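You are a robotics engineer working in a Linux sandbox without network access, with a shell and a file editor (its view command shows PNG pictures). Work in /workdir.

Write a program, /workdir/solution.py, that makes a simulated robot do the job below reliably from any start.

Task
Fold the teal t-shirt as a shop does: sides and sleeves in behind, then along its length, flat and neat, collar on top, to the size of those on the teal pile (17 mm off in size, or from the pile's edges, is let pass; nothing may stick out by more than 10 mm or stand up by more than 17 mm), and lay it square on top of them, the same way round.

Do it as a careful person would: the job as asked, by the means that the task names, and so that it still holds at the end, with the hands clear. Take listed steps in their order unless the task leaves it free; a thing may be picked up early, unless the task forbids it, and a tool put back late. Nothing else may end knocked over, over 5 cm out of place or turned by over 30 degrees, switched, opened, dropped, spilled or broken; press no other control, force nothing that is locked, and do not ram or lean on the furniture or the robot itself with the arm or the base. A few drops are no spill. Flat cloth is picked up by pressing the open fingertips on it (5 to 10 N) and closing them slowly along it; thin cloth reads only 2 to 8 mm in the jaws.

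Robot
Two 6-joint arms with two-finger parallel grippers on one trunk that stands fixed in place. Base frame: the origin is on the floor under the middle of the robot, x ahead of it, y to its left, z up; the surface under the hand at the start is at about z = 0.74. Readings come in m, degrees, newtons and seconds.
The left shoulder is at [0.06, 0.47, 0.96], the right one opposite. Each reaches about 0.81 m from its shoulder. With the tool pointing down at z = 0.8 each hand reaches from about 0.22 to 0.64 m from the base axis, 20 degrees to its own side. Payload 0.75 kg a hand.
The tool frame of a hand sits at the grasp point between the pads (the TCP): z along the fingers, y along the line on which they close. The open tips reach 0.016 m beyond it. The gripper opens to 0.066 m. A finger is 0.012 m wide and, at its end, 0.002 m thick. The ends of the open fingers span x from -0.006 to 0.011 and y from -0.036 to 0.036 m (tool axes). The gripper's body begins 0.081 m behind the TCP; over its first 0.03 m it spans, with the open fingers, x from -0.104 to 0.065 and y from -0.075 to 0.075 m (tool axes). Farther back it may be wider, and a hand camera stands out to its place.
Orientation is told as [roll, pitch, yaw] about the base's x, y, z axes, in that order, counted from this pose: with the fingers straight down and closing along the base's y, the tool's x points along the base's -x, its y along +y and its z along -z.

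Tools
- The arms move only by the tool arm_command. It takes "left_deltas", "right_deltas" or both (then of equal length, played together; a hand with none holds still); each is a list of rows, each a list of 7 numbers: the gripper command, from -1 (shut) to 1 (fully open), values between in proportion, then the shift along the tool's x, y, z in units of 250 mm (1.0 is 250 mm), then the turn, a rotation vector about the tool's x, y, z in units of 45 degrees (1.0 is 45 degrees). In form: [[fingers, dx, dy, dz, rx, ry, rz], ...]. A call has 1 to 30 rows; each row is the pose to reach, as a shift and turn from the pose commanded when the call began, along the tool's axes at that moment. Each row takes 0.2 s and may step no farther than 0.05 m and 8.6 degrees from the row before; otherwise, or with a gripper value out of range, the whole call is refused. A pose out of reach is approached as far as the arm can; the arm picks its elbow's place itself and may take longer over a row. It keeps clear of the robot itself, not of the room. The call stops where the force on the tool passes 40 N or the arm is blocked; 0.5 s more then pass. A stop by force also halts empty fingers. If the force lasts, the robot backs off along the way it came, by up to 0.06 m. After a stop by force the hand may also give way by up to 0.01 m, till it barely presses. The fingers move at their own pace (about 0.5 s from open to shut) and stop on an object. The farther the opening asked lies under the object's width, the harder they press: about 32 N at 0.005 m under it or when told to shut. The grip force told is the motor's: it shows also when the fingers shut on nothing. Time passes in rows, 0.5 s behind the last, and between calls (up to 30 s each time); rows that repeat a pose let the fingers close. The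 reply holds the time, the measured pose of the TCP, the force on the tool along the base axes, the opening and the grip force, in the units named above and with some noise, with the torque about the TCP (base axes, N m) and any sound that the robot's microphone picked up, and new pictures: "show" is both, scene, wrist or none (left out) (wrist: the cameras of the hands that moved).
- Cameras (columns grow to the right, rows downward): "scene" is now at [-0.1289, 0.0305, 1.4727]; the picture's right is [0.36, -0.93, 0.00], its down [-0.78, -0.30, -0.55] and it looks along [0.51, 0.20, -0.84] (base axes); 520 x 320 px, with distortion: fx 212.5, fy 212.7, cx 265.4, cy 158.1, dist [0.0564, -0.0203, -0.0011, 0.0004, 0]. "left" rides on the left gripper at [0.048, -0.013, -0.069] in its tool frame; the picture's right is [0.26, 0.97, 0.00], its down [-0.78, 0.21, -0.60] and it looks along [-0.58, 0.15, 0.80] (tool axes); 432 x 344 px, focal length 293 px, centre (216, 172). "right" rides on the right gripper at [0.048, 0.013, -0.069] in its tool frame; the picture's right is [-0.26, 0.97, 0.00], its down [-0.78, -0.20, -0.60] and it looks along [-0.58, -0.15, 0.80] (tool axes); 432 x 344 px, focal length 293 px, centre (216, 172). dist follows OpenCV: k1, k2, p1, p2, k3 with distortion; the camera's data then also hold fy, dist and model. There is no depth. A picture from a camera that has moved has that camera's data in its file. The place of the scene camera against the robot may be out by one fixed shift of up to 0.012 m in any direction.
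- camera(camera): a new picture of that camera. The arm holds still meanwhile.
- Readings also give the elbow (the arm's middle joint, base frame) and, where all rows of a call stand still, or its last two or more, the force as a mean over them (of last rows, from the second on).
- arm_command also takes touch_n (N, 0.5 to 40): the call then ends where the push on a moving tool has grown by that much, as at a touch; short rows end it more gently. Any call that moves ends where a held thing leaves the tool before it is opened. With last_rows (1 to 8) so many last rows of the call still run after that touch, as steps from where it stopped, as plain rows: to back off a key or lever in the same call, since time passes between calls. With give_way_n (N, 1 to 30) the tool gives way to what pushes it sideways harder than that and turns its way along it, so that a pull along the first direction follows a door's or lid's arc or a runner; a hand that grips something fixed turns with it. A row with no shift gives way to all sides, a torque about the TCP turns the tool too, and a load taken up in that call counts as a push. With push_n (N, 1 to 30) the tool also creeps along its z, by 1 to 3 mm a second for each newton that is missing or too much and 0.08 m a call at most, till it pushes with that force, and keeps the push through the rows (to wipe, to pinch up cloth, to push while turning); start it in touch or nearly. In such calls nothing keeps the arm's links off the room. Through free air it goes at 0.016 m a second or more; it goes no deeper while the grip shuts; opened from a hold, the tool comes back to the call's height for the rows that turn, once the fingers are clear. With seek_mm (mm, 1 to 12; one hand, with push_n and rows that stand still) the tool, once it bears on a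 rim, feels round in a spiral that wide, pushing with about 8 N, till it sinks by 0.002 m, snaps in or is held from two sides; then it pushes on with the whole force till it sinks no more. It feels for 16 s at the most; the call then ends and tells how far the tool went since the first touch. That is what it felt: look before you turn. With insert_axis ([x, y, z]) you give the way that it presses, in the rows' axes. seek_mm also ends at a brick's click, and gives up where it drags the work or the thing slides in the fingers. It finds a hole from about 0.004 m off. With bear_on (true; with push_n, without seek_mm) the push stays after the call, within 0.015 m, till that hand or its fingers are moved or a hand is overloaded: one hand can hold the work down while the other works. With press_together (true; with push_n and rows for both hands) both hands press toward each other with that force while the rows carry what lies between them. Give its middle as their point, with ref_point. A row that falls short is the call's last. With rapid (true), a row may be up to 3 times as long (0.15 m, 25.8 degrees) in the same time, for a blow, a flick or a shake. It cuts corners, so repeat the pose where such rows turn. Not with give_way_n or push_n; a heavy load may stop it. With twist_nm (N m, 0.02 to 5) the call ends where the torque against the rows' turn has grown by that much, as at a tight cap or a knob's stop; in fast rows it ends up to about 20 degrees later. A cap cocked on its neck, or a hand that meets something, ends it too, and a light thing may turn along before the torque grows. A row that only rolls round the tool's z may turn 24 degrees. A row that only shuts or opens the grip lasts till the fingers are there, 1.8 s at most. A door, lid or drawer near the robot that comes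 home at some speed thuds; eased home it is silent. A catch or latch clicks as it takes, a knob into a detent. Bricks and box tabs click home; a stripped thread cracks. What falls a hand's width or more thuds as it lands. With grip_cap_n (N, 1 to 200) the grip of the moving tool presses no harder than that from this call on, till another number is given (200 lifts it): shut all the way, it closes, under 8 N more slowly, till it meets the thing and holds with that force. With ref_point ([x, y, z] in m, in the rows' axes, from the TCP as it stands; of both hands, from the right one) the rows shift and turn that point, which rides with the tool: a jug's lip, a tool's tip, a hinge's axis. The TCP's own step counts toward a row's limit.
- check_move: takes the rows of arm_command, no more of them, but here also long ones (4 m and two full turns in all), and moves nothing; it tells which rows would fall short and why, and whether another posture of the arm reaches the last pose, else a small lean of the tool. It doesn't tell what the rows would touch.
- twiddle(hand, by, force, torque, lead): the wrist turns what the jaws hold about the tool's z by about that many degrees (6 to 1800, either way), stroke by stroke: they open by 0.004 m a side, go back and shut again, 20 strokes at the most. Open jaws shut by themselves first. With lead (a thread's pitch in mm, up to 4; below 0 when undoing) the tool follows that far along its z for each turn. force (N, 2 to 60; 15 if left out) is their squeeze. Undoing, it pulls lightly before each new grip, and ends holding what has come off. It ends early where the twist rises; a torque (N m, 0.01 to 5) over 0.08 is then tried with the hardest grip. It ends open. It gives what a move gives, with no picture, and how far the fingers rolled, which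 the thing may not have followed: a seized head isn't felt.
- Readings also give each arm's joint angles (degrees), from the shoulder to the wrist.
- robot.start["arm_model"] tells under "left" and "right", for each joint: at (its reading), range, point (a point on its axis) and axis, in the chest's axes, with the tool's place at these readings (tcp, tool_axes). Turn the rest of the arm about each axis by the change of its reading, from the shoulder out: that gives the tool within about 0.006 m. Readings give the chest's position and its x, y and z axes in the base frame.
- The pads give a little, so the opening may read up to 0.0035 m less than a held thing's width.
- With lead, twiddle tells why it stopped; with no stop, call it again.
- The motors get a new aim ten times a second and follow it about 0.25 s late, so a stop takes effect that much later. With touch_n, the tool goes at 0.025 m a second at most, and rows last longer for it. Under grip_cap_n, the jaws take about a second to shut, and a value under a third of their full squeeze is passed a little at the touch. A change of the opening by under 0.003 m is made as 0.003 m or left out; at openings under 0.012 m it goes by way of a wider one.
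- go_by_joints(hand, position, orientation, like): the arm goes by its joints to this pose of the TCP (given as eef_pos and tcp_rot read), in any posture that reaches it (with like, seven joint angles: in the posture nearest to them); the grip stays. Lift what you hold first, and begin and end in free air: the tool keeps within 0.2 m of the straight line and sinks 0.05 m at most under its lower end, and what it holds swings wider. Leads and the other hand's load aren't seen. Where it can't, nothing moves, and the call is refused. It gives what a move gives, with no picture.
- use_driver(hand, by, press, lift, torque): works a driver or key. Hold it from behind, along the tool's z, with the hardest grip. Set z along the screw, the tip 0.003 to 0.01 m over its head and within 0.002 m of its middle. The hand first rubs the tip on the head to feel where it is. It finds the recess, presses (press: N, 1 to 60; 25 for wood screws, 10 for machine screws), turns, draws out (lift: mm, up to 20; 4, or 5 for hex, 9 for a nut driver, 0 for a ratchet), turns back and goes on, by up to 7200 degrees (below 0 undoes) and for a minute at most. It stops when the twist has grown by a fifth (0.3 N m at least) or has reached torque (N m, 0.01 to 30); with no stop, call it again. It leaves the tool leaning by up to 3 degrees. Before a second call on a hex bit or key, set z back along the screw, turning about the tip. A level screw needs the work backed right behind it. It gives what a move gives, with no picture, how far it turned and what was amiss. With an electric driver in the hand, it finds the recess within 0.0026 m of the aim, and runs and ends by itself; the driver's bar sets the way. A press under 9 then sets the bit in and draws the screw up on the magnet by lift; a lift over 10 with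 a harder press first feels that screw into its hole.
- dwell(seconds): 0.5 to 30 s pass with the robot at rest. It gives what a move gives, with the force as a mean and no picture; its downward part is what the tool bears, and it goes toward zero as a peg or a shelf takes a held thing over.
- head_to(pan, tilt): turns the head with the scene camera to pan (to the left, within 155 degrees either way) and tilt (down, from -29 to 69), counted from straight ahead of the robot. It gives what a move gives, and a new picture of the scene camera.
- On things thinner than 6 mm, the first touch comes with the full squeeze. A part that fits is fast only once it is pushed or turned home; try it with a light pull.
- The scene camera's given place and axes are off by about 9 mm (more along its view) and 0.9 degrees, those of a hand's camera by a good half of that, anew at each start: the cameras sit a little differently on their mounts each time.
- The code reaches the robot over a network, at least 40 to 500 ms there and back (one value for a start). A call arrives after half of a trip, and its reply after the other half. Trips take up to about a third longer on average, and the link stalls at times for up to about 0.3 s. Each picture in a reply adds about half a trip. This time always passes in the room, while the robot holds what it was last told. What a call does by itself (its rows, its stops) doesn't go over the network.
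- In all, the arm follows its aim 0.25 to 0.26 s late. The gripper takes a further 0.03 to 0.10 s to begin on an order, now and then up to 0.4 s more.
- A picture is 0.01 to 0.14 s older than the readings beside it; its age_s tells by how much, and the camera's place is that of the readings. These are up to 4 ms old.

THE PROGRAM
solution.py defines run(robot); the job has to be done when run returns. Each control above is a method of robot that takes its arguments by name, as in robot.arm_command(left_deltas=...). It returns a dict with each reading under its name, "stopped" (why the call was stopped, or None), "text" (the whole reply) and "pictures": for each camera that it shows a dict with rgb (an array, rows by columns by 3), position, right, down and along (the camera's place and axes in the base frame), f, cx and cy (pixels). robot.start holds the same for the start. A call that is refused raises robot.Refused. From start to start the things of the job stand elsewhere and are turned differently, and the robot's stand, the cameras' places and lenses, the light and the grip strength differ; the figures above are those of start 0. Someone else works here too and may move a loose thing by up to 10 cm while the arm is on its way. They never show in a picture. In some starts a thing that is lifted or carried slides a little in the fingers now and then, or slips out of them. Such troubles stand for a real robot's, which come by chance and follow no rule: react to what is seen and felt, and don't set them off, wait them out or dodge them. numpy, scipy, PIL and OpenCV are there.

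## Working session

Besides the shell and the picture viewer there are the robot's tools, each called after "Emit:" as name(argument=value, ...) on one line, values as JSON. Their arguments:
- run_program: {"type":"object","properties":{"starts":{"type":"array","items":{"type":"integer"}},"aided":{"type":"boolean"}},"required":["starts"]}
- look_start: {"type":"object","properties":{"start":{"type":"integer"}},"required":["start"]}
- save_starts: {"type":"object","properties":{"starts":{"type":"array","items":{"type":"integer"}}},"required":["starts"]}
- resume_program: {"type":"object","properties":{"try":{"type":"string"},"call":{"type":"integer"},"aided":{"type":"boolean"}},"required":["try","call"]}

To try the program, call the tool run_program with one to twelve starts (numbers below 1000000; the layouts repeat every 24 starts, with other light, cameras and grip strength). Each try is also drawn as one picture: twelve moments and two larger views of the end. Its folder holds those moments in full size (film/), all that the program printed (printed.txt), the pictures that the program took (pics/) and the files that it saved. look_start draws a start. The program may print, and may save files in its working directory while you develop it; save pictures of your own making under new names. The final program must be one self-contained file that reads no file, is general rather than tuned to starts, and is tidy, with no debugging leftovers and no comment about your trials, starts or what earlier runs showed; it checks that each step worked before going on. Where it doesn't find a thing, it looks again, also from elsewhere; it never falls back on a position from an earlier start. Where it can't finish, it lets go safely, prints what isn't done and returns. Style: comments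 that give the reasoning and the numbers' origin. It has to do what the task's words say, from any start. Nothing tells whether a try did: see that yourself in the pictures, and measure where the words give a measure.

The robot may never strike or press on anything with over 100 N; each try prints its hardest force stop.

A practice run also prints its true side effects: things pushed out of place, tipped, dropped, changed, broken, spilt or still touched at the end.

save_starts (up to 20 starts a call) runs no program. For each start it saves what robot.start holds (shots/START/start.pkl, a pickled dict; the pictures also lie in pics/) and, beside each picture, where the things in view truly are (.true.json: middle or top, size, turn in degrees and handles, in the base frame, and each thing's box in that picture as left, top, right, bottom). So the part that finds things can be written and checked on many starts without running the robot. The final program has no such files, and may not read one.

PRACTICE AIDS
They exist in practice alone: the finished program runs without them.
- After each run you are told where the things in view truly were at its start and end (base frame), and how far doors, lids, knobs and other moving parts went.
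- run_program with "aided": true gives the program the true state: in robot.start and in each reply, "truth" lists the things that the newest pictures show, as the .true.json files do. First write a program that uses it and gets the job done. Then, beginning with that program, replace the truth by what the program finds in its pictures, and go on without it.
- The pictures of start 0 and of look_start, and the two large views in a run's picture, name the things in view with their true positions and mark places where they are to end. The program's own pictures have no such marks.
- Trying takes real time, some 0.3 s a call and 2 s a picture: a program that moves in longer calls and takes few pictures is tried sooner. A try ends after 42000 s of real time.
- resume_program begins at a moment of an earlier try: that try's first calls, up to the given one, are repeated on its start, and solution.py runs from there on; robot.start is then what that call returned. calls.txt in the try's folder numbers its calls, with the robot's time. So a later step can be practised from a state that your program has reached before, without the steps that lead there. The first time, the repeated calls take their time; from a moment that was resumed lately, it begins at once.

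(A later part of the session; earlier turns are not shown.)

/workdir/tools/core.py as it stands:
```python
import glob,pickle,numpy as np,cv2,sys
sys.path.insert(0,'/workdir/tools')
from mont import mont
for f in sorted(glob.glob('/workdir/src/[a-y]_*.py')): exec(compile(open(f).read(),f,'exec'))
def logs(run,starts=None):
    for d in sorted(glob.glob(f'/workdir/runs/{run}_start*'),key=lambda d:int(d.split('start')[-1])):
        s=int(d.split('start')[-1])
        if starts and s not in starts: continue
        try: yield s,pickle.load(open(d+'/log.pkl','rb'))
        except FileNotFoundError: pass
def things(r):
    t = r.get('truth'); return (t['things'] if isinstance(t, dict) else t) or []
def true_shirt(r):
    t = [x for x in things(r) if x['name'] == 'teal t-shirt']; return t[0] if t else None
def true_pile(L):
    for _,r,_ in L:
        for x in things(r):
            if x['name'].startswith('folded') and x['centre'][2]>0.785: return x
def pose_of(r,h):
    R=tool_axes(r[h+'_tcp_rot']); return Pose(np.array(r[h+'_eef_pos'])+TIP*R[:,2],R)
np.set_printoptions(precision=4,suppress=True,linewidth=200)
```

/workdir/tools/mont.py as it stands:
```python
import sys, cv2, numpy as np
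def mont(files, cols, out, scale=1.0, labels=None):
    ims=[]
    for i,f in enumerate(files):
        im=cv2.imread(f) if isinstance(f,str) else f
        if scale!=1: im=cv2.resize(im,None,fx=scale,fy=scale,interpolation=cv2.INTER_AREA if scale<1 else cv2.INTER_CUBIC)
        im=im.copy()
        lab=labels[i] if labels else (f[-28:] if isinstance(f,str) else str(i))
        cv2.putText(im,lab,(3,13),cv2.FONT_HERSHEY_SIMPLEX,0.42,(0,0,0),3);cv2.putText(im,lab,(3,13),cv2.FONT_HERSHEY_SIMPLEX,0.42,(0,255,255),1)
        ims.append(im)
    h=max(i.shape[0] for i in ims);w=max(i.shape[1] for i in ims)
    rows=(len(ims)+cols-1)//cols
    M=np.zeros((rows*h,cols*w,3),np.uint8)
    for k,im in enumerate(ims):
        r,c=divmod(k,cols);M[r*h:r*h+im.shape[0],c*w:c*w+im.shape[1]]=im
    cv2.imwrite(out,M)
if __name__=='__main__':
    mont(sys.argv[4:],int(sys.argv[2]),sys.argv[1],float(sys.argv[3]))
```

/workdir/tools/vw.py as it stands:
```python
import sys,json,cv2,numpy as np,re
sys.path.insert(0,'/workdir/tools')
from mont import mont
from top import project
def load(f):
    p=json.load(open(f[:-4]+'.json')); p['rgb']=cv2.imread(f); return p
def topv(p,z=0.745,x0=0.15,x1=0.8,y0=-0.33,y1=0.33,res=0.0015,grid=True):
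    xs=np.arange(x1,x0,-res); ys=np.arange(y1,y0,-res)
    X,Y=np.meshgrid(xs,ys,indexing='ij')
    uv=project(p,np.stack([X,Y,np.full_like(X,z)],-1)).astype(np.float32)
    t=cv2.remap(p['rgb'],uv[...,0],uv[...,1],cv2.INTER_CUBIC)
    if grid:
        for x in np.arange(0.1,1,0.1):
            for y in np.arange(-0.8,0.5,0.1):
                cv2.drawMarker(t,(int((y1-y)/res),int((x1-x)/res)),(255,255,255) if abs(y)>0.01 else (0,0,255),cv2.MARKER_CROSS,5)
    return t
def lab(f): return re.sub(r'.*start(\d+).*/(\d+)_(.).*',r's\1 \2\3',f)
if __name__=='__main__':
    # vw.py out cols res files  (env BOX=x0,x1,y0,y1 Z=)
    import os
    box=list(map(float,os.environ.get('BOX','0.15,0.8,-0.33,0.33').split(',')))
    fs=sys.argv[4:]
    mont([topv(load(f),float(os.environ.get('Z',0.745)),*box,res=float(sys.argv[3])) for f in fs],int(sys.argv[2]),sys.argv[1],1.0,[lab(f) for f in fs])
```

```bash
cd /workdir && cat tools/pics.py && cat tools/u3.py && cat tools/u4.py && ls runs/066_start149 runs/066_start149/film && grep -v "^ " runs/066_start149/log.txt | cut -c1-260
```

```text
# pics.py out cols scale run cam tagregex[:k] [starts]   -> montage of pictures in log.pkl; cam 'top' = rectified scene
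import sys,pickle,re,glob,os,cv2,numpy as np
sys.path.insert(0,'/workdir/tools')
from mont import mont
from vw import topv
out,cols,scale,run=sys.argv[1],int(sys.argv[2]),float(sys.argv[3]),sys.argv[4]
specs=sys.argv[5].split(',')
ds=sorted(glob.glob(f'/workdir/runs/{run}_start*'),key=lambda d:int(d.split('start')[-1]))
if len(sys.argv)>6: ds=[f'/workdir/runs/{run}_start{s}' for s in sys.argv[6].split(',')]
box=list(map(float,os.environ.get('BOX','0.18,0.72,-0.29,0.29').split(',')))
crop=os.environ.get('CROP')
ims=[];labs=[]
for d in ds:
    try: L=pickle.load(open(d+'/log.pkl','rb'))
    except Exception as e: continue
    v=open(d+'/log.txt').readline().split()[1:2]
    for sp in specs:
        cam,tag,*k=sp.split(':')
        c={'top':'scene','s':'scene','l':'left','r':'right','tl':'left','tr':'right'}[cam]
        hits=[(t,r['pictures'][c]) for t,r,_ in L if re.search(tag,t) and c in (r.get('pictures') or {})]
        if k:
            try: hits=[hits[int(k[0])]]
            except IndexError: hits=[]
        if not hits and len(specs)>1 and ims: ims.append(np.zeros_like(ims[-1])); labs.append('')
        for t,p in hits:
            p=dict(p); p['rgb']=np.ascontiguousarray(p['rgb'][...,::-1])
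            if cam[0]=='t': im=topv(p,float(os.environ.get('Z',0.745)),*box,res=0.002/scale)
            else:
                im=p['rgb']
                if crop: x0,y0,x1,y1=map(int,crop.split(',')); im=im[y0:y1,x0:x1]
                im=cv2.resize(im,None,fx=scale,fy=scale,interpolation=cv2.INTER_AREA if scale<1 else cv2.INTER_CUBIC)
            ims.append(im); labs.append(f"s{d.split('start')[-1]} v{''.join(v)} {t}")
mont(ims,cols,out,1.0,labs)
exec(open('tools/core.py').read())
import re
def hullish(V,f,h):
    os_=V.patches(grid_round(f.origin,0.16,0.001),h); os_=[o for o in os_ if (np.abs(f.of(o.mean(0)))<(0.12,0.1)).all()]
    return np.concatenate(os_)
ims=[];labs=[]
def draw(W,g,h,lab):
    u,v=np.meshgrid(np.arange(0.15,-0.15,-0.0008),np.arange(0.13,-0.13,-0.0008),indexing='ij'); G=g.origin+u[...,None]*g.along+v[...,None]*g.across
    im=np.ascontiguousarray(np.clip(W.colours(G,h)*1.3,0,255).astype(np.uint8)[...,::-1])
    for m,c in ((0,(0,255,255)),(0.01,(0,0,255))):
        cv2.rectangle(im,(round((0.13-0.0945-m)/0.0008),round((0.15-0.1145-m)/0.0008)),(round((0.13+0.0945+m)/0.0008),round((0.15+0.1145+m)/0.0008)),c,1)
    ims.append(im); labs.append(lab)
for run in sys.argv[1].split(','):
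  for s,L in logs(run):
    corr=pickle.load(open(f'/workdir/runs/{run}_start{s}/state.pkl','rb'))[0]
    k=[i for i,(t,r,_) in enumerate(L) if 'turn_onto_pile' in t]
    if not k: continue
    downs=[i for i,(t,r,_) in enumerate(L) if 'look_down' in t and 'right' in (r.get('pictures') or {})]
    b=[i for i in downs if i<k[0]][-1]; after=[i for i in downs if i>k[-1]]
    if not after: continue
    V=View(L[b][1]['pictures']['right'],corr['right']); p=true_pile(L[b:]); f=Frame(np.array(p['centre'][:2]),direction(p['yaw']+90))
    o=hullish(V,f,0.052)
    (l,ln),(r_,rn)=(edge(o,sg*f.across,f.origin,0.08) for sg in (1,-1)); g=Frame((l+r_)/2,-left_of(unit(ln-rn)))
    q=g.of(o)[:,0]; g=g.moved((q.min()+q.max())/2)
    size=np.array([np.ptp(q),(l-r_)@g.across])
    if len(sys.argv)>2: draw(V,g,0.052,f'{s} pile')
    for a in after:
        W=View(L[a][1]['pictures']['right'],corr['right']); o2=hullish(W,f,0.075); q=g.of(o2)
        pl=np.arange(-0.1,0.101,0.025)
        print(s,a,'pile',np.round(1000*size),np.round(1000*f.of(g.origin)),round(f.turn_to(g),1),'top',round(1000*(true_shirt(L[a][1])['top_z']-0.802)),'ends',np.round(1000*(np.array([-q[:,0].min(),q[:,0].max()])-0.1145)),'L',np.round(1000*(g.rim(o2,1,pl)-0.0945)).astype(int),'R',np.round(1000*(g.rim(o2,-1,pl)-0.0945)).astype(int))
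        draw(W,g,0.075,f'{run} {s}.{a}')
mont(ims,min(6,len(ims)),'/tmp/a.png',1.0,labs)
exec(open('tools/core.py').read())
import re
ims=[];labs=[]
for run in sys.argv[1].split(','):
  for s,L in logs(run,list(map(int,sys.argv[2].split(','))) if len(sys.argv)>2 else None):
    corr=pickle.load(open(f'/workdir/runs/{run}_start{s}/state.pkl','rb'))[0]
    downs=[i for i,(t,r,_) in enumerate(L) if 'look_down' in t and 'right' in (r.get('pictures') or {})]
    def last(p): 
        k=[i for i,(t,r,_) in enumerate(L) if re.search(p,t)]; k=[i for i in downs if k and i>k[-1]]; return k[0] if k else None
    for name,i,h,sg in (('strip',last('fold_far_side'),0.01,-1),('stage',last(r'job\.stage'),0.015,1),('laid',last('turn_onto_pile'),0.075,1)):
        if i is None: continue
        V=View(L[i][1]['pictures']['right'],corr['right']); T=true_shirt(L[i][1]); c=np.array(T['corners'])[:,:2]; m=c.mean(0)
        up=unit(np.array(T['neck'][:2])-m); g=Frame(m,up)
        o=np.concatenate([o for o in V.patches(grid_round(m,0.27,0.001),h) if (np.abs(g.of(o.mean(0)))<(0.12,0.09)).all()])
        if name=='strip': g=g.moved(0.1)
        (l,ln),(r_,rn)=(edge(o,k*g.across,g.origin,0.08) for k in (1,-1)); g=Frame((l+r_)/2,-left_of(unit(ln-rn)))
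        g=g.moved(g.of(o)[:,0].max()); pl=-np.arange(0.04,0.39 if name=='strip' else 0.23,0.03)
        a,b=g.rim(o,1,pl),g.rim(o,-1,pl)
        if name!='laid': a,b=b,a
        print(s,name,'len',round(1000*np.ptp(g.of(o)[:,0])),'W',np.round(1000*(a+b)).astype(int),'near',np.round(1000*b).astype(int))
        u,v=np.meshgrid(np.arange(0.02,-0.27,-0.001),np.arange(0.125,-0.125,-0.001)*(1 if name=='laid' else -1),indexing='ij'); G=g.origin+u[...,None]*g.along+v[...,None]*g.across
        im=np.ascontiguousarray(np.clip(V.colours(G,h)*1.3,0,255).astype(np.uint8)[...,::-1]); cv2.rectangle(im,(30,20),(219,249),(0,255,255),1); ims.append(im); labs.append(f'{s} {name} {round(1000*(T["top_z"]-(0.802 if name=="laid" else 0.74)))}')
mont(ims,min(6,len(ims)),'/tmp/a.png',1.0,labs)
runs/066_start149:
calls.txt
film
film.png
log.pkl
log.txt
pics
printed.txt
solution.py
state.pkl

runs/066_start149/film:
00_0s.png
01_20s.png
02_42s.png
03_54s.png
04_74s.png
05_94s.png
06_127s.png
07_134s.png
08_151s.png
09_173s.png
10_180s.png
11_195s.png
variant 149 {'span': 0.285, 'span2': 0.305, 'pull': 0.025, 'nfold': 0.08, 'nhem': 0.088, 'fold': 0.0725, 'hemfold': 0.074, 'fsweep': 0.03, 'bite': 0.01, 'lat': 0.014, 'lpitch': 26, 'back': 0.195, 'short': 0.038, 'sweep': 0.03, 'hemroll': 7, 'end': 0.013, 'out'
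[1] job.fold_length.pinch both t=113.4 real=3  
[2] job.fold_length.pinch both t=114.2 real=6  
[3] job.fold_length.pinch both t=115.0 real=11  
[4] job.fold_length.pinch! both t=127.5 real=100  
GRIPS [0.2162, -0.0566] [0.1951, 0.0672] 0.4481579259083024 0.1690084857056151 0.028904242414521924
[5] job.fold_length.carry both t=129.2 real=115  
[6] job.fold_length.carry both t=130.8 real=129  
COLLAR F(0.386,0.075,-88.1) [array([ 0.27596793, -0.03984353]), array([0.25983609, 0.08277549])]
[7] job.fold_length.carry both t=133.1 real=146  
[8] job.fold_length.carry both t=134.4 real=159  
END [array([ 0.05523383, -0.06478256]), array([0.07858864, 0.06523056])] [np.float64(0.776641174042566), np.float64(0.768505271522072)]
[9] job.fold_length.let_go.stand_back both t=138.8 real=180  
OWN length fhem [14 45  7] nhem [ 13 -19   7] ncuff [92 67  5] fcuff [ 95 -61  17] neck [0.376, 0.069, 0.742] top 43 [[0, -69], [199, -77], [209, 77], [12, 84]]
[10] job.stage.slide.press both t=142.1 real=184  
[11] job.stage.slide.press! both t=147.7 real=251  
[12] job.stage.slide.press.stand_back both t=151.2 real=266  
[13] job.look_down right t=154.5 real=268  ['right hand out of reach, approached as far as the arm can: row 13 (row 13: the arm is stretched; short by 0.017 m and 3.0 degrees)']
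[14] job.look_down right t=155.6 real=269  
[15] job.stand_back both t=158.8 real=271  
OWN stage fhem [ 9 45  7] nhem [ 14 -20   6] ncuff [89 65  5] fcuff [ 96 -62  17] neck [0.367, 0.027, 0.742] top 40 [[12, 86], [-1, -70], [203, -77], [206, 77]]
[16] job.flip both t=162.8 real=274  
RIM {'left': np.float64(0.014011747133761973), 'right': np.float64(0.0029908514854601995)}
[17] job.flip both t=163.8 real=276  
[18] job.flip both t=164.7 real=282  
[19] job.flip! both t=172.8 real=377  
[20] job.flip.carry both t=174.4 real=401  
OWN lifted fhem [ 2 49 58] nhem [  6 -21  41] ncuff [71 70  8] fcuff [ 73 -58  17] neck [0.363, 0.027, 0.785] top 69 [[25, 101], [-8, -69], [180, -77], [190, 77]]
[21] job.flip.carry both t=176.5 real=428  
OWN hang fhem [ 40  14 251] nhem [-14 -15 228] ncuff [ 76  20 168] fcuff [-40 -30 141] neck [0.427, 0.026, 0.975] top 259 [[-62, -14], [-44, -60], [119, -22], [94, 22]]
[22] job.flip.carry both t=180.0 real=462  
[23] job.flip.carry both t=181.5 real=478  
OWN down fhem [  3 -42  44] nhem [-12  16  18] ncuff [ 52 -66  26] fcuff [63 58  9] neck [0.466, -0.006, 0.769] top 47 [[149, 83], [-32, 69], [-15, -94], [155, -83]]
[24] job.flip.stand_back both t=191.2 real=530  
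OWN laid fhem [ -8 -39  23] nhem [-2 14 11] ncuff [ 80 -64  29] fcuff [88 61 10] neck [0.491, -0.008, 0.757] top 43 [[180, 82], [-26, 71], [-17, -92], [181, -82]]
[25] job.look_down right t=194.6 real=532  
[26] job.look_down right t=195.4 real=533  
```

```bash
cd /workdir && python3 tools/u4.py 065; cat shots/*/pics/*scene*.true.json 2>/dev/null | head -c 2500; ls shots | head -30 | tr '\n' ' '
```

```text
144 strip len 421 W [168 172 172 171 170 169 170 171 174 174 178 181] near [81 86 86 86 85 84 86 87 89 90 90 90]
144 stage len 228 W [184 188 189 190 189 187 170] near [90 94 95 96 94 92 86]
144 laid len 228 W [207 206 201 195 188 184 176] near [103 105 102  99  97  92  87]
145 strip len 415 W [156 161 160 160 159 161 166 168 169 169 168 165] near [77 81 80 80 79 81 84 86 87 88 88 89]
145 stage len 220 W [177 175 181 183 182 177  95] near [87 88 90 91 91 89 83]
145 laid len 237 W [194 195 188 182 176 177 173] near [95 99 96 92 88 88 85]
146 strip len 408 W [166 166 168 170 170 170 174 175 176 178 179 179] near [82 83 84 86 85 85 87 87 87 88 90 91]
146 stage len 229 W [188 188 189 191 191 189 182] near [95 94 95 95 95 94 89]
146 laid len 238 W [199 205 196 192 184 181 183] near [ 96 103  99  97  92  90  89]
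147 strip len 382 W [164 162 158 154 155 156 157 159 159 160 160 103] near [82 81 78 75 79 82 84 86 88 89 91 38]
147 stage len 211 W [177 175 176 174 174 169   0] near [90 88 88 86 87 87  0]
147 laid len 235 W [198 218 202 188 179 174 158] near [105 111 107  96  93  89  87]
148 strip len 424 W [164 167 167 165 166 159 157 165 172 179 181 179] near [ 80  82  84  83  84  78  76  84  91  98 101 102]
148 stage len 227 W [199 205 199 196 195 189 136] near [ 99 104 100  99 100  98  92]
148 laid len 243 W [183 193 162 163 164 160 161] near [77 79 83 83 82 78 77]
149 strip len 413 W [163 165 166 166 165 166 169 170 171 173 172 172] near [80 83 84 83 81 83 85 85 85 86 86 86]
149 stage len 223 W [186 188 189 189 186 177 161] near [93 94 95 95 93 87 83]
149 laid len 230 W [217 223 208 196 189 185 164] near [110 110 106 100  97  94  88]
150 strip len 371 W [156 159 158 158 158 162 166 168 170 170 167  78] near [78 80 80 79 78 83 85 87 88 89 88  0]
150 stage len 214 W [175 178 179 180 182 181   0] near [86 89 89 89 91 92  0]
150 laid len 237 W [176 192 189 186 181 177 175] near [81 95 96 93 90 89 89]
151 strip len 412 W [175 174 173 174 173 174 178 177 176 175 173 166] near [87 87 87 88 86 87 90 90 89 89 88 88]
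151 stage len 221 W [190 189 196 203 202 196 165] near [ 93  93  97 101 100  95  90]
151 laid len 244 W [202 218 215 212 206 194 185] near [107 106 106 110 110 103  95]
152 strip len 410 W [179 182 183 181 181 181 183 185 185 185 186 184] near [88 91 92 90 91 90 92 92 92 92 91 90]
152 stage len 219 W [189 194 199 201 201 198 121] near [ 92  95  98 100 100  98  89]
153 strip len 400 W [171 171 172 171 171 172 176 176 176 176 173 171] near [86 85 86 86 86 86 88 89 88 89 88 87]
153 stage len 221 W [189 187 185 185 189 187 132] near [94 92 93 94 94 92 86]
153 laid len 230 W [184 203 198 193 183 182 179] near [101 103 101  98  95  91  87]
154 strip len 404 W [180 181 179 177 175 173 175 175 176 178 178 178] near [89 90 90 89 88 86 88 90 92 93 95 95]
154 stage len 223 W [189 185 183 188 191 192 188] near [92 92 91 94 95 94 94]
154 laid len 239 W [213 227 217 207 196 193 188] near [121 117 112 107 103  98  93]
155 strip len 405 W [168 167 166 165 166 163 167 168 169 168 167 164] near [84 83 84 83 83 81 84 85 86 85 86 87]
155 stage len 214 W [189 192 196 197 194 187   0] near [90 95 98 99 98 95  0]
155 laid len 237 W [212 210 204 196 190 186 183] near [107 108 104  99  97  95  93]
{"time_s": 0.0, "things": [{"name": "teal t-shirt", "centre": [0.423, 0.073, 0.768], "corners": [[0.364, 0.178, 0.753], [0.371, -0.026, 0.751], [0.516, -0.012, 0.747], [0.461, 0.165, 0.778]], "top_z": 0.813, "own_corners": [[0.37, 0.112, 0.742], [0.367, 0.02, 0.742], [0.386, -0.016, 0.741], [0.41, 0.166, 0.741]], "lies_open": 0.21, "neck": [0.51, 0.02, 0.742], "box": [278, 128, 333, 168]}, {"name": "folded teal t-shirt", "centre": [0.45, -0.392, 0.792], "size": [0.189, 0.229, 0.021], "yaw": -94.0, "tilt": 0, "foot_top_z": [0.782, 0.802], "box": [413, 146, 474, 211]}]}{"time_s": 0.0, "things": [{"name":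 "teal t-shirt", "centre": [0.398, 0.022, 0.768], "corners": [[0.306, 0.099, 0.753], [0.384, -0.089, 0.751], [0.515, -0.025, 0.747], [0.401, 0.122, 0.778]], "top_z": 0.813, "own_corners": [[0.335, 0.039, 0.742], [0.365, -0.048, 0.742], [0.395, -0.075, 0.741], [0.353, 0.104, 0.741]], "lies_open": 0.21, "neck": [0.498, 0.003, 0.742], "box": [207, 155, 257, 197]}]}{"time_s": 0.0, "things": [{"name": "teal t-shirt", "centre": [0.392, 0.057, 0.768], "corners": [[0.317, 0.15, 0.753], [0.356, -0.049, 0.751], [0.498, -0.012, 0.747], [0.415, 0.154, 0.778]], "top_z": 0.813, "own_corners": [[0.333, 0.086, 0.742], [0.345, -0.005, 0.742], [0.37, -0.037, 0.741], [0.364, 0.146, 0.741]], "lies_open": 0.2, "neck": [0.486, 0.018, 0.742], "box": [241, 122, 292, 161]}, {"name": "folded teal t-shirt", "centre": [0.401, -0.423, 0.792], "size": [0.189, 0.229, 0.021], "yaw": -119.0, "tilt": 0, "foot_top_z": [0.782, 0.802], "box": [354, 121, 412, 174]}]}{"time_s": 0.0, "things": [{"name": "teal t-shirt", "centre": [0.446, 0.076, 0.768], "corners": [[0.333, 0.114, 0.753], [0.473, -0.033, 0.751], [0.573, 0.075, 0.747], [0.413, 0.17, 0.778]], "top_z": 0.813, "own_corners": [[0.381, 0.069, 0.742], [0.44, -0.001, 0.742], [0.478, -0.015, 0.741], [0.375, 0.136, 0.741]], "lies_open": 0.2, "neck": [0.546, 0.094, 0.742], "box": [258, 162, 318, 213]}, {"name": "folded teal t-shirt", "centre": [0.354, -0.384, 0.792], "size": [0.189, 0.229, 0.021], "yaw": -82.0, "tilt": 0, "foot_top_z": [0.782, 0.802], "box": [399, 203, 490, 281]}, {"name": "folded teal t-shirt", "centre": [0.36, -0.385, 0.771], "size": [0.189, 0.229, 0.021], "yaw": -81.0, "tilt": 0, "foot_top_z": [0.758, 0.783], "box": [398, 211, 487, 284]}, {"name": "folded teal t-shirt", "centre": [0.365, -0.379, 0.75], "size": [0.189, 0.229, 0.021], "yaw":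 -84.0, "tilt": 0, "foot_top_z": [0.738, 0.762], "box": [394, 211, 475, 285]}]}{"time_s"0 1 10 11 12 13 14 15 16 17 18 19 2 3 4 5 6 7 8 9 
```

View /tmp/a.png

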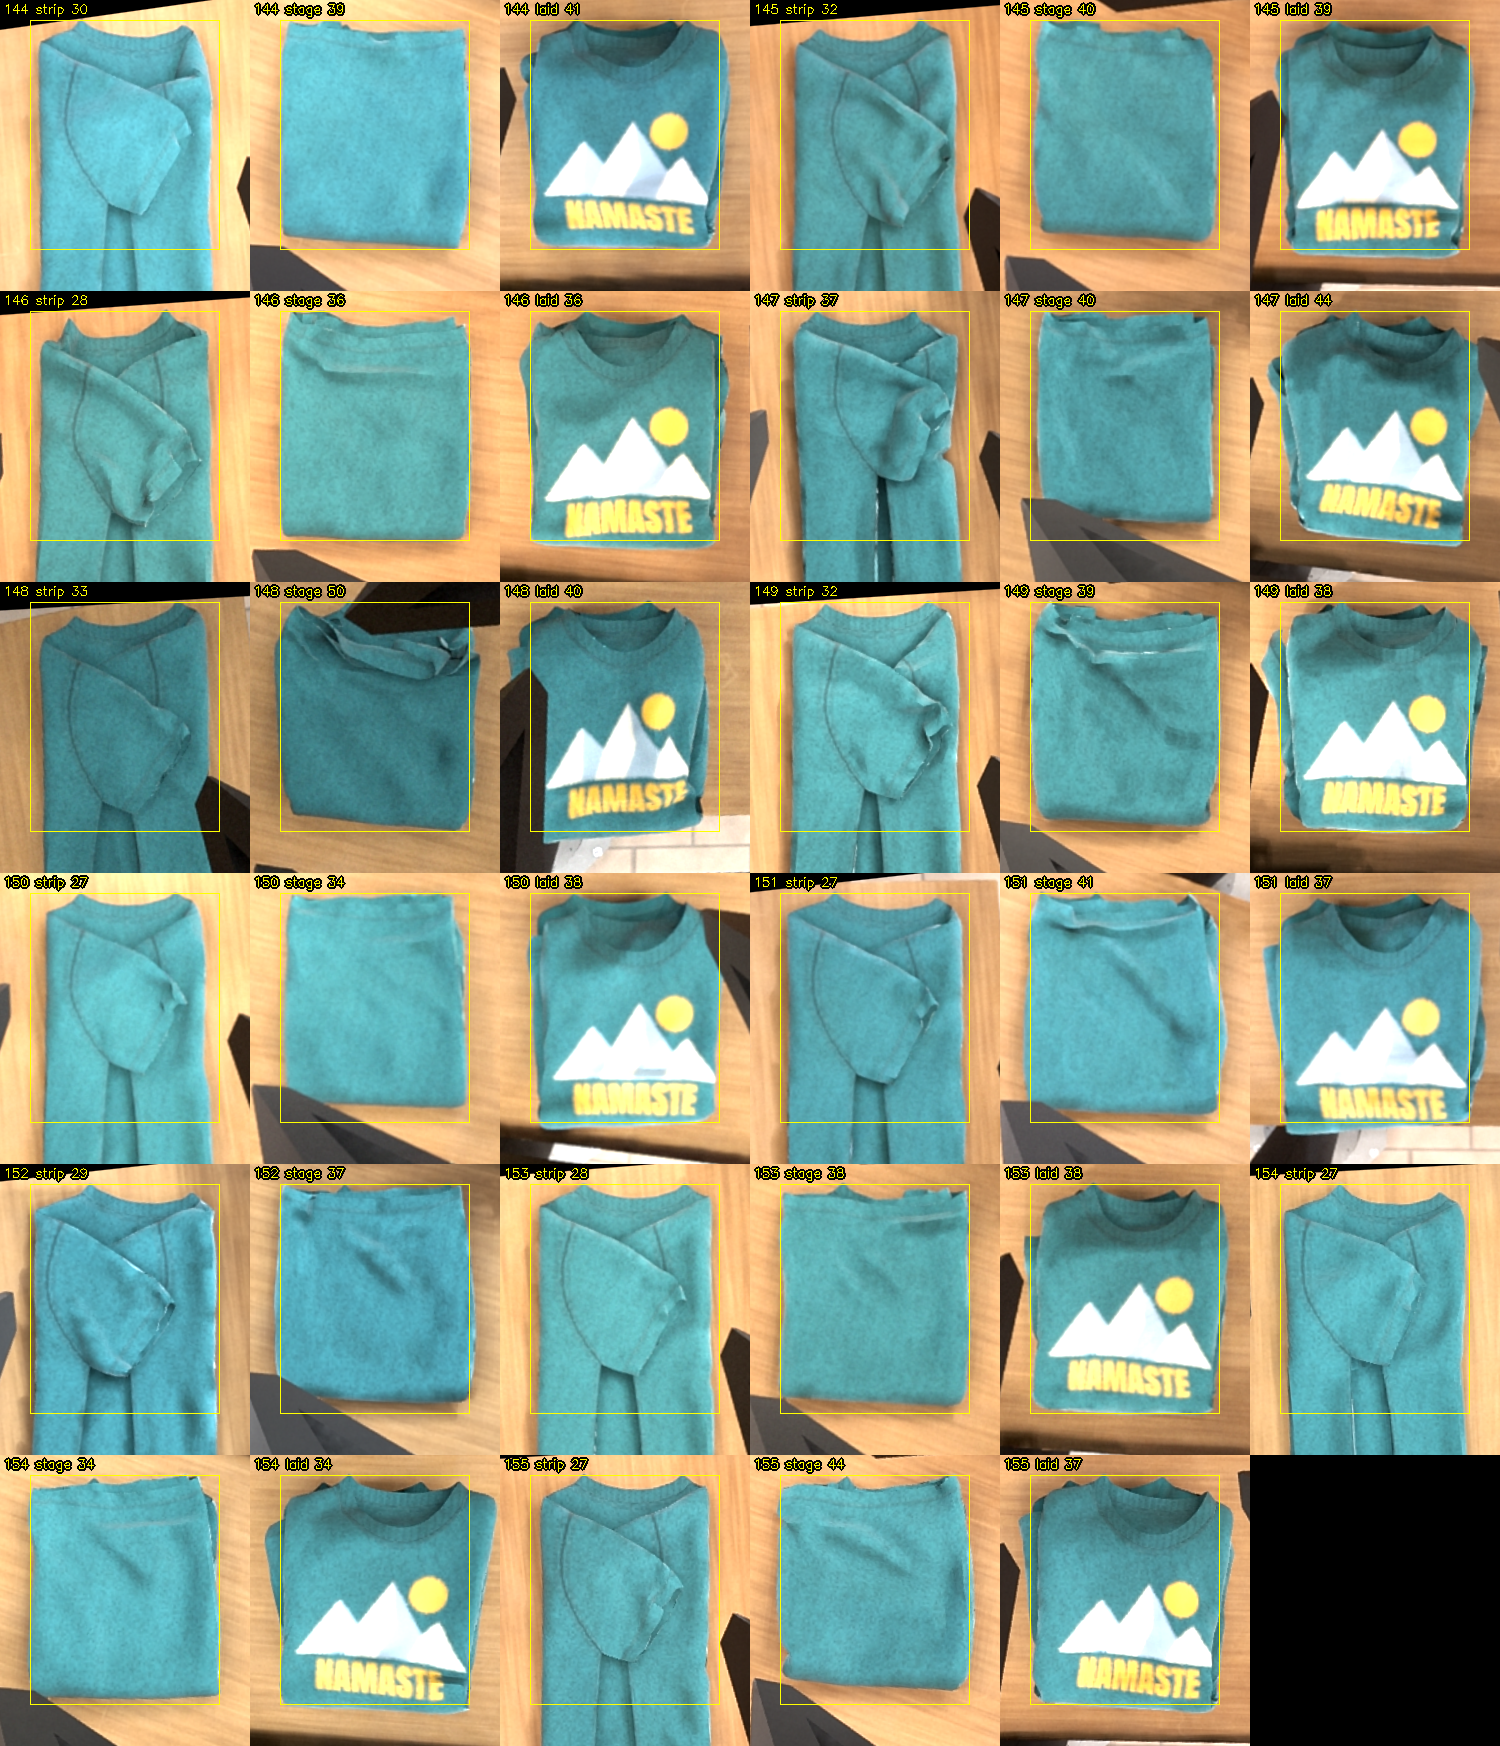

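View /workdir/runs/066_start149/film.png

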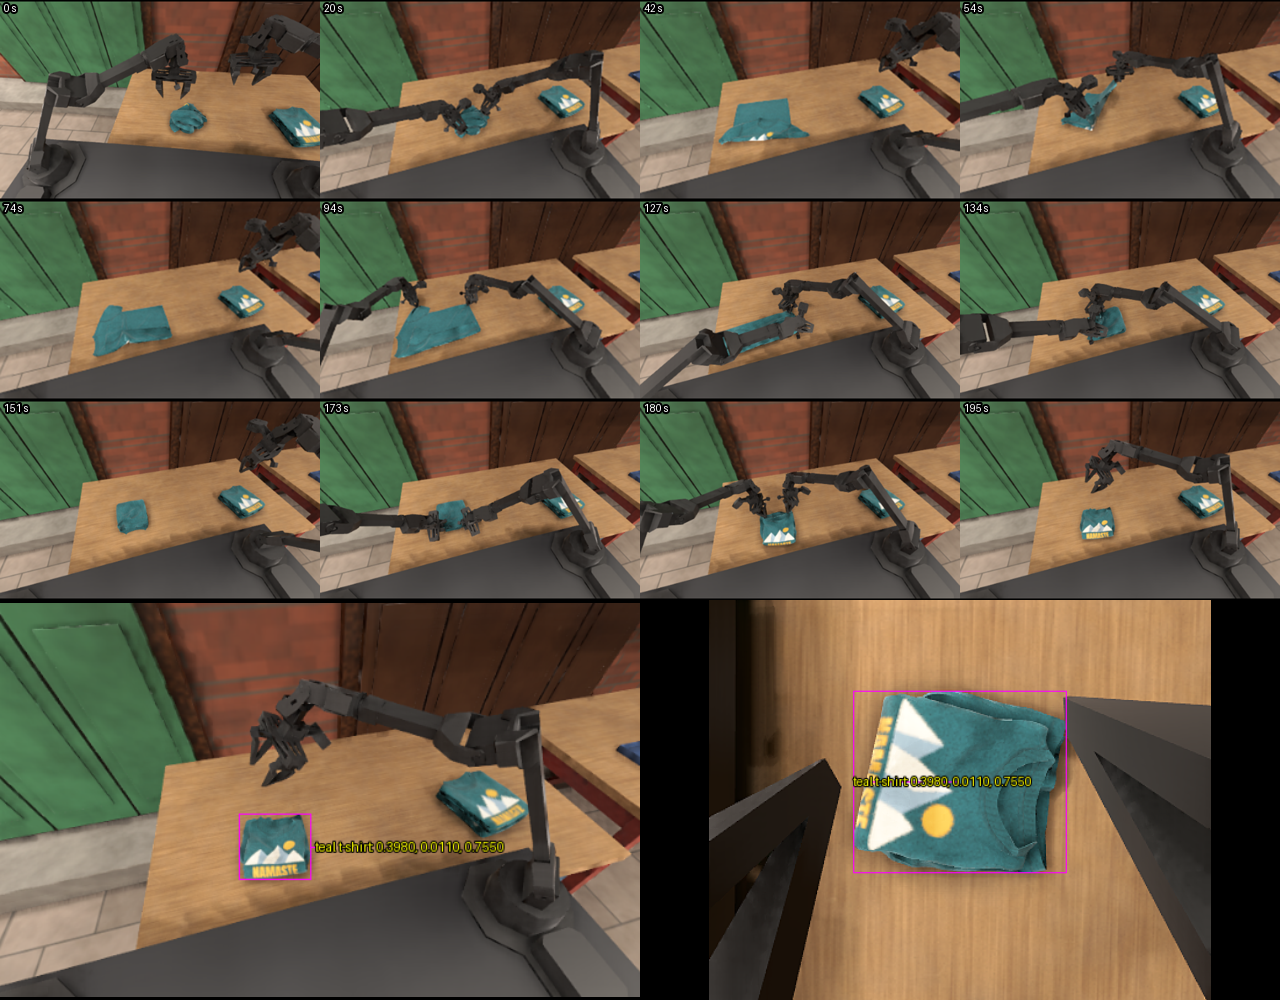

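```bash
cd /workdir && for d in src_old44 src_old62 src_old64; do echo "== $d"; ls $d; grep -A1 "    def " $d/c_job.py | grep -v "^--" | grep -B1 '"""' | grep -v "^--" | paste - - | sed 's/  */ /g' | cut -c1-200 | tail -22; done; for r in 022 025 026 027 029 030 031 032 034 035 036 037 038 039 040 041 042 045 046 047 048 049 050 051 052 053 054 055 056 057 058 059 060 061 062 063; do d=$(ls -d runs/${r}_start* | head -1); echo "$d: $(grep -o '^\[[0-9]*\] [^ ]*' $d/log.txt | cut -d' ' -f2 | cut -d. -f2 | uniq | tr '\n' ' ' | cut -c1-170)"; done
```

```text
== src_old44
a_base.py
b_vision.py
c_job.py
c_job_v024.bak
c_job_v036.bak
z_dev.py
 def calibrate(self):	 """Finds how the cameras sit, by showing them the shut fingertips at places all over the table."""
 def folded(self, height, near=None):	 """The frame of the folded shirt nearest to a place, or else of the one that is best centred on its print."""
 def corner_close_up(self, hand, corner):	 """The corner as the hand's own camera sees it, or None."""
 def pinch(self, corners, hover=0.035, via=()):	 """Pinches corners off the table, {hand: Corner}; a hand that misses aims anew."""
 def carry(self, *stations, **options):	 """Moves with cloth in the hands and checks that it is still there."""
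 def let_go(self, sweep=np.zeros(2), hands=HANDS):	 """Opens a little, brushes the pinched end flat in the direction of sweep, and stands back."""
 def spread(self, ways=(140, -100)):	 """Lifts the heap by its outermost bits, shakes it out and draws it onto the table."""
 def lay_crosswise(self):	 """Hangs the shirt by one side's cuff and hem corner and draws it face down across the table."""
 def fold_near_side(self):	 """Lays the side that still hangs from the hands over onto the shirt's back."""
 def press(self, stations, push, step):	 """Presses the fingertips on the shirt and slides them through the stations; the table is slippery."""
 def body_frame(self, outline):	 """The frame of the crosswise shirt, from its far side seam, with the origin at the collar; and its length."""
 def smooth(self):	 """Pulls out the pleat that hanging leaves at the armpit, and brings the far sleeve within reach."""
 def fold_far_side(self):	 """Folds the far side and its sleeve in, so that a strip as wide as the pile is left."""
 def rectangle(self, along, reach, height=0.006):	 """The folded shirt's frame, length and width; along is roughly its long direction."""
 def fold_length(self):	 """Lays the collar end over, a little beyond the hem."""
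 def slide(self, way, height, push, hands=HANDS, behind=0.0, skew=0, part=0.012):	 """Presses shut fingers on a thing and slides it through the frames of way.
 def make_room(self):	 """Slides the pile aside where it stands in the way of the hem."""
 def stage(self, near):	 """Turns the folded shirt's crease toward the robot and slides it out beyond the bench."""
 def fetch_pile(self):	 """Slides the pile onto the bench."""
 def tow_onto_pile(self):	 """Takes the folded shirt by both ends of its crease and tows it onto the pile."""
 def shove(self, hand, goal):	 """Pushes the pile's lowest shirt toward goal with both open fingertips; False if no side can be reached.
 def return_pile(self):	 """Pushes the pile back to its place; the left hand brings it to where the right one gets behind it."""
== src_old62
a_base.py
b_vision.py
c_job.py
c_job_v024.bak
c_job_v036.bak
z_dev.py
 def corner_close_up(self, hand, corner):	 """The corner as the hand's own camera sees it, or None."""
 def pinch(self, corners, hover=0.035, via=()):	 """Pinches corners off the table, {hand: Corner}; a hand that misses aims anew."""
 def carry(self, *stations, **options):	 """Moves with cloth in the hands and checks that it is still there."""
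 def against_trail(self, station):	 """The station, aimed beyond by as much as the soft joints now trail their aim."""
 def let_go(self, *sweeps):	 """Opens a little, brushes each hand's pinched end flat by its sweep, and stands back."""
 def spread(self, ways=(140, -100)):	 """Lifts the heap by its outermost bits, shakes it out and draws it onto the table."""
 def lay_crosswise(self):	 """Hangs the shirt by one side's cuff and hem corner and draws it face down across the table."""
 def fold_near_side(self):	 """Lays the side that still hangs from the hands over onto the shirt's back."""
 def press(self, stations, push, step):	 """Presses the fingertips on the shirt and slides them through the stations; the table is slippery."""
 def body_frame(self, outline):	 """The frame of the crosswise shirt, from its far side seam, with the origin at the collar; and its length."""
 def smooth(self):	 """Pulls out the pleat that hanging leaves at the armpit, and brings the far sleeve within reach."""
 def fold_far_side(self):	 """Folds the far side and its sleeve in, so that a strip as wide as the pile is left."""
 def rectangle(self, along, reach, height=0.006):	 """The folded shirt's frame, length and width; along is roughly its long direction."""
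 def fold_length(self):	 """Lays the hem half over the sleeves, so that they stay in when the shirt is turned over."""
 def hem(frame, along, height, slope, lean):	 """The grip that is nearer the hem's edge leads in the cloth's own direction, or the strip would hang askew."""
 def slide(self, way, height, push, hands=HANDS, behind=0.0, skew=0, part=0.012):	 """Presses shut fingers on a thing and slides it through the frames of way.
 def make_room(self):	 """Slides the pile aside where it stands in the way of the hem."""
 def stage(self):	 """Turns the folded shirt's collar end toward the robot and slides it out beyond the bench."""
 def fetch_pile(self):	 """Slides the pile onto the bench."""
 def turn_onto_pile(self, base=PILE_HEIGHT):	 """Takes the folded shirt by both shoulders, hem and all, and lays it face up on the pile."""
 def shove(self, hand, goal):	 """Pushes the pile's lowest shirt toward goal with both open fingertips; False if no side can be reached.
 def return_pile(self):	 """Pushes the pile back to its place; the left hand brings it to where the right one gets behind it."""
== src_old64
a_base.py
b_vision.py
c_job.py
c_job_v024.bak
c_job_v036.bak
z_dev.py
 def put_down(self):	 """After a mishap: takes what is still held back the way it came, and lets go."""
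 def attempt(self, step, tries=3):	 """Does a step; after a mishap it puts the cloth down and begins the step again with a new look."""
 def spread(self, ways=(140, -100)):	 """Lifts the heap by its outermost bits, shakes it out and draws it onto the table."""
 def pinch_open_side(self):	 """Takes the right cuff and hem corner of the shirt that lies spread, hem away from the robot."""
 def lay_crosswise(self):	 """Hangs the shirt by one side's cuff and hem corner and draws it across the table."""
 def fold_near_side(self):	 """Lays the side that still hangs from the hands over onto the shirt's back."""
 def press(self, stations, push, step):	 """Presses the fingertips on the shirt and slides them through the stations; the table is slippery."""
 def body_frame(self, outline):	 """The frame of the crosswise shirt, from its far side seam, with the origin at the collar; and its length."""
 def smooth(self):	 """Pulls out the pleat that hanging leaves at the armpit, and brings the far sleeve within reach."""
 def half_folded(self):	 """Whether the shirt lies flat on its face, with a straight fold near the robot and the far sleeve out."""
 def fold_first_side(self):	 """Gets from the heap to a shirt that lies crosswise on its face with its near side folded in.
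 def fold_far_side(self):	 """Folds the far side and its sleeve in, so that a strip as wide as the pile is left."""
 def rectangle(self, along, reach, height=0.006):	 """The folded shirt's frame, length and width; along is roughly its long direction."""
 def fold_length(self):	 """Lays the hem half over the sleeves, so that they stay in when the shirt is turned over."""
 def hem(frame, along, height, slope, lean):	 """The grip that is nearer the hem's edge leads in the cloth's own direction, or the strip would hang askew."""
 def slide(self, way, height, push, hands=HANDS, behind=0.0, skew=0, part=0.012):	 """Presses shut fingers on a thing and slides it through the frames of way.
 def make_room(self):	 """Slides the pile aside where it stands in the way of the hem."""
 def stage(self):	 """Turns the folded shirt's collar end toward the robot; it lags the fingers by a twelfth of the turn."""
 def fetch_pile(self):	 """Slides the pile onto the bench: one hand brings it within reach of both, and both turn it."""
 def turn_onto_pile(self):	 """Takes the folded shirt by both ends of its crease, lets it hang and lays it face up on the pile."""
 def shove(self, hand, goal):	 """Pushes the pile's lowest shirt toward goal with both open fingertips; False if no side can be reached.
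 def return_pile(self):	 """Pushes the pile back to its place."""
runs/022_start11: look 
runs/025_start7: smooth look_down stand_back 
runs/026_start0: look_down job job! job look_down job job! job look_down job job! job look_down job job! job look_down job job! job look_down job job! job look_down job job! job look_down
runs/027_start12: do 
runs/029_start0: pinch pinch! go watch go snap go snap go snap go snap let_go snap look_down 
runs/030_start0: pinch pinch! go watch go snap go snap go snap go snap let_go snap look_down 
runs/031_start0: pinch pinch! watch go snap go 
runs/032_start0: pinch pinch! watch go snap go 
runs/034_start0: stage fetch_pile tow_onto_pile 
runs/035_start0: stage fetch_pile tow_onto_pile 
runs/036_start0: stage fetch_pile tow_onto_pile look_down stand_back shove 
runs/037_start0: one look_down 
runs/038_start0: two look_down 
runs/039_start0: two 
runs/040_start0: two 
runs/041_start0: slide 
runs/042_start0: slide fetch_pile tow_onto_pile peek slide peek slide 
runs/045_start4: stand_back look_down stand_back fold_hem look_down stand_back 
runs/046_start7: stand_back look_down stand_back fold_hem look_down stand_back 
runs/047_start4: stand_back shift_strip fold_length 
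runs/048_start7: stand_back shift_strip fold_length 
runs/049_start4: stand_back 
runs/050_start4: stand_back job 
runs/051_start4: stand_back shift_strip fold_length look_down stand_back 
runs/052_start7: stand_back shift_strip fold_length look_down stand_back 
runs/053_start7: stand_back shift_strip fold_hem 
runs/054_start7: stand_back shift_strip fold_hem look_down stand_back stage turn_onto_pile look_down stand_back 
runs/055_start7: stand_back shift_strip fold_length look_down stand_back 
runs/056_start4: stand_back shift_strip fold_length look_down stand_back 
runs/057_start7: stand_back smooth fold_far_side look_down stand_back fold_length look_down stand_back stage turn_onto_pile scan 
runs/058_start7: stand_back smooth fold_far_side fold_length look_down stand_back stage turn_onto_pile look_down stand_back 
runs/059_start7: stand_back turn_onto_pile look_down 
runs/060_start7: scoop 
runs/061_start7: stand_back turn_onto_pile look_down 
runs/062_start7: slide look_down stand_back flip look_down 
runs/063_start7: stand_back smooth fold_far_side fold_length stage look_down stand_back fetch_pile turn_onto_pile scan 
```

```bash
cd /workdir && cat tools/v1.py; cat tools/core.py; python3 tools/v1.py 065 2>&1 | cut -c1-200 | head -120
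```

```text
exec(open('tools/core.py').read())
import re
# own corners in the frame of the shirt (origin neck, along toward the hem side), per step
for run in sys.argv[1].split(','):
  for s,L in logs(run):
    def lastT(p):
        k=[i for i,(t,r,_) in enumerate(L) if re.search(p,t) and true_shirt(r)]
        return true_shirt(L[k[-1]][1]) if k else None
    g=[(r['left_finger_gap'],r['right_finger_gap']) for t,r,_ in L if re.search(r'fold_length\.carry',t)]
    print(s,'hem gaps',g[0] if g else None)
    for name,p,sg in (('strip','fold_far_side',1),('length','fold_length',1),('stage',r'job\.stage',1),('laid','turn_onto_pile',-1),('end','.',-1)):
        T=lastT(p)
        if not T: continue
        c=np.array(T['corners'])[:,:2]; n=np.array(T['neck'][:2]); far=c[np.argsort(-np.linalg.norm(c-n,axis=1))[:2]]
        m=far.mean(0); f=Frame(n,unit(m-n)); o=np.array(T['own_corners']); z0=0.802 if sg<0 else 0.74
        print('   ',f'{name:7s}',*[f"{nm} {np.round(1000*np.r_[f.of(p)*[1,sg],p[2]-z0]).astype(int)}" for nm,p in zip(('fhem','nhem','ncuff','fcuff'),o)],'top',round(1000*(T['top_z']-z0)))
import glob,pickle,numpy as np,cv2,sys
sys.path.insert(0,'/workdir/tools')
from mont import mont
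for f in sorted(glob.glob('/workdir/src/[a-y]_*.py')): exec(compile(open(f).read(),f,'exec'))
def logs(run,starts=None):
    for d in sorted(glob.glob(f'/workdir/runs/{run}_start*'),key=lambda d:int(d.split('start')[-1])):
        s=int(d.split('start')[-1])
        if starts and s not in starts: continue
        try: yield s,pickle.load(open(d+'/log.pkl','rb'))
        except FileNotFoundError: pass
def things(r):
    t = r.get('truth'); return (t['things'] if isinstance(t, dict) else t) or []
def true_shirt(r):
    t = [x for x in things(r) if x['name'] == 'teal t-shirt']; return t[0] if t else None
def true_pile(L):
    for _,r,_ in L:
        for x in things(r):
            if x['name'].startswith('folded') and x['centre'][2]>0.785: return x
def pose_of(r,h):
    R=tool_axes(r[h+'_tcp_rot']); return Pose(np.array(r[h+'_eef_pos'])+TIP*R[:,2],R)
np.set_printoptions(precision=4,suppress=True,linewidth=200)
144 hem gaps (0.0032, 0.0036)
    strip   fhem [419  32  10] nhem [412 -17  16] ncuff [102  65   5] fcuff [ 93 -53  26] top 30
    length  fhem [-7 64  2] nhem [-7 -4  2] ncuff [102  63   5] fcuff [ 84 -52  17] top 39
    stage   fhem [-11  67   2] nhem [-7 -5  2] ncuff [100  62   5] fcuff [ 85 -52  16] top 39
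    laid    fhem [21 97 11] nhem [ 21 -83  13] ncuff [37 54 28] fcuff [ 75 -42  13] top 41
    end     fhem [24 97 13] nhem [ 25 -84  11] ncuff [44 55 21] fcuff [ 80 -42   8] top 35
145 hem gaps (0.002, 0.0036)
    strip   fhem [419  20  11] nhem [410 -21  17] ncuff [89 60 14] fcuff [114 -66  22] top 32
    length  fhem [-18  36   2] nhem [15 -9  4] ncuff [84 62 12] fcuff [102 -64  12] top 42
    stage   fhem [-19  40   2] nhem [17 -9  4] ncuff [85 64 12] fcuff [103 -64  12] top 40
    laid    fhem [ 1 78  7] nhem [ 44 -42  21] ncuff [48 48 18] fcuff [ 96 -57  21] top 39
    end     fhem [ 5 82 10] nhem [ 43 -41  13] ncuff [52 49 13] fcuff [ 99 -57  17] top 40
146 hem gaps (0.0031, 0.0035)
    strip   fhem [415  29  27] nhem [402 -16  17] ncuff [104  48   4] fcuff [118 -61  14] top 28
    length  fhem [-27  36  12] nhem [-10 -34   3] ncuff [102  51   4] fcuff [114 -58  12] top 44
    stage   fhem [-31  37   6] nhem [-10 -34   2] ncuff [100  49   4] fcuff [114 -59  12] top 36
    laid    fhem [-15  81  10] nhem [ 26 -56  13] ncuff [83 50 29] fcuff [ 96 -56   9] top 36
    end     fhem [-12  83   8] nhem [ 24 -52  11] ncuff [82 49 23] fcuff [ 95 -53  10] top 31
147 hem gaps (0.0031, 0.0036)
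    strip   fhem [419  20  20] nhem [399 -16  17] ncuff [91 40  5] fcuff [ 94 -75  31] top 37
    length  fhem [-14  29   2] nhem [  2 -28   5] ncuff [91 40  5] fcuff [ 93 -73  19] top 42
    stage   fhem [-17  28   2] nhem [  1 -29   5] ncuff [90 37  5] fcuff [ 92 -73  17] top 40
    laid    fhem [ 48 128 -17] nhem [ 42 -25  13] ncuff [85 45 22] fcuff [43 -4 10] top 44
    end     fhem [ 56 126 -25] nhem [ 39 -26  12] ncuff [91 41 18] fcuff [42 -7  8] top 36
148 hem gaps (0.0024, 0.0034)
    strip   fhem [419  47  17] nhem [408  -9  15] ncuff [82 76 19] fcuff [106 -50  25] top 33
    length  fhem [19 64 26] nhem [ 21 -19  14] ncuff [84 76 13] fcuff [ 99 -54  15] top 49
    stage   fhem [14 67 24] nhem [ 20 -20  13] ncuff [81 76 10] fcuff [ 98 -55  13] top 50
    laid    fhem [33 86 13] nhem [ 36 -47  13] ncuff [66 72 27] fcuff [ 94 -43  12] top 40
    end     fhem [28 97  6] nhem [ 29 -45   7] ncuff [65 77 16] fcuff [ 91 -41  10] top 33
149 hem gaps (0.0034, 0.0036)
    strip   fhem [422  35  19] nhem [413 -15  12] ncuff [92 64  5] fcuff [102 -61  25] top 32
    length  fhem [-9 48  6] nhem [ -5 -21   6] ncuff [90 68  4] fcuff [ 94 -61  18] top 41
    stage   fhem [-16  51   5] nhem [ -6 -20   5] ncuff [88 68  5] fcuff [ 95 -61  17] top 39
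    laid    fhem [ 23 124 -13] nhem [ 16 -54   9] ncuff [68 59 27] fcuff [ 57 -40  13] top 38
    end     fhem [ 44 119 -29] nhem [ 18 -55   5] ncuff [69 60 22] fcuff [ 60 -38  11] top 33
150 hem gaps (0.0036, 0.0036)
    strip   fhem [415  21  15] nhem [415  -9  14] ncuff [98 66 11] fcuff [105 -44  23] top 27
    length  fhem [-13  42   4] nhem [-17  -4   2] ncuff [97 65 11] fcuff [ 92 -53  16] top 37
    stage   fhem [-14  43   3] nhem [-16  -4   2] ncuff [95 64  9] fcuff [ 91 -52  15] top 34
    laid    fhem [15 57  6] nhem [  8 -59   5] ncuff [65 67 23] fcuff [ 77 -51  11] top 38
    end     fhem [18 57  5] nhem [ 11 -59   3] ncuff [69 67 21] fcuff [ 84 -51   9] top 33
151 hem gaps (0.0022, 0.0034)
    strip   fhem [415  20  21] nhem [417 -16  15] ncuff [91 82 14] fcuff [ 92 -42  26] top 27
    length  fhem [ 1 50  6] nhem [5 1 4] ncuff [92 82 10] fcuff [ 78 -42  15] top 48
    stage   fhem [-2 54  5] nhem [5 0 4] ncuff [90 84  7] fcuff [ 78 -42  15] top 41
    laid    fhem [23 67 12] nhem [  6 -65  19] ncuff [42 53 29] fcuff [ 64 -20  14] top 37
    end     fhem [25 70  8] nhem [  9 -66  19] ncuff [45 53 21] fcuff [ 68 -20   6] top 35
152 hem gaps (0.0044, 0.0037)
    strip   fhem [411  36  12] nhem [406 -22  18] ncuff [85 85 10] fcuff [ 97 -23  20] top 29
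    length  fhem [ 4 76  3] nhem [  1 -22   4] ncuff [85 84  6] fcuff [ 95 -27  15] top 40
    stage   fhem [-1 79  2] nhem [  1 -22   4] ncuff [82 83  5] fcuff [ 93 -28  16] top 37
    end     fhem [ -1 -79 -60] nhem [  1  22 -58] ncuff [ 82 -83 -57] fcuff [ 93  28 -46] top -25
153 hem gaps (0.0032, 0.0032)
    strip   fhem [405  20  17] nhem [411 -17  12] ncuff [89 85 10] fcuff [ 95 -46  23] top 28
    length  fhem [ 5 57 11] nhem [-10 -20   2] ncuff [90 84  7] fcuff [ 91 -49  14] top 39
    stage   fhem [ 2 57  7] nhem [-10 -20   3] ncuff [87 82  6] fcuff [ 90 -49  12] top 38
    laid    fhem [43 77  5] nhem [ 38 -50  22] ncuff [58 54 27] fcuff [ 81 -38  23] top 38
    end     fhem [44 73  3] nhem [ 40 -53  15] ncuff [61 53 19] fcuff [ 82 -39  16] top 33
154 hem gaps (0.0027, 0.0037)
    strip   fhem [413  18  11] nhem [419 -21  16] ncuff [104  70   5] fcuff [ 78 -23  14] top 27
    length  fhem [ 1 49  6] nhem [-9  2  2] ncuff [107  65   5] fcuff [ 77 -26  11] top 36
    stage   fhem [-1 51  6] nhem [-10   2   2] ncuff [107  66   5] fcuff [ 78 -25  11] top 34
    laid    fhem [34 76  7] nhem [  3 -80   0] ncuff [65 63 26] fcuff [ 82 -21  14] top 34
    end     fhem [31 80  7] nhem [  3 -76  -6] ncuff [67 65 13] fcuff [ 84 -21  10] top 31
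155 hem gaps (0.0029, 0.0031)
    strip   fhem [424  30  24] nhem [412 -18  14] ncuff [95 79 18] fcuff [ 95 -38  14] top 27
    length  fhem [ 5 68  5] nhem [ -3 -10   4] ncuff [94 82 13] fcuff [ 87 -35  12] top 50
    stage   fhem [-8 65  3] nhem [ -3 -11   4] ncuff [84 83 12] fcuff [ 84 -39  14] top 44
    laid    fhem [ 34 100   8] nhem [  0 -67  -1] ncuff [71 68 13] fcuff [ 85 -16   5] top 37
    end     fhem [ 36 105   7] nhem [  5 -69  -2] ncuff [74 69 11] fcuff [ 90 -15   5] top 34
```

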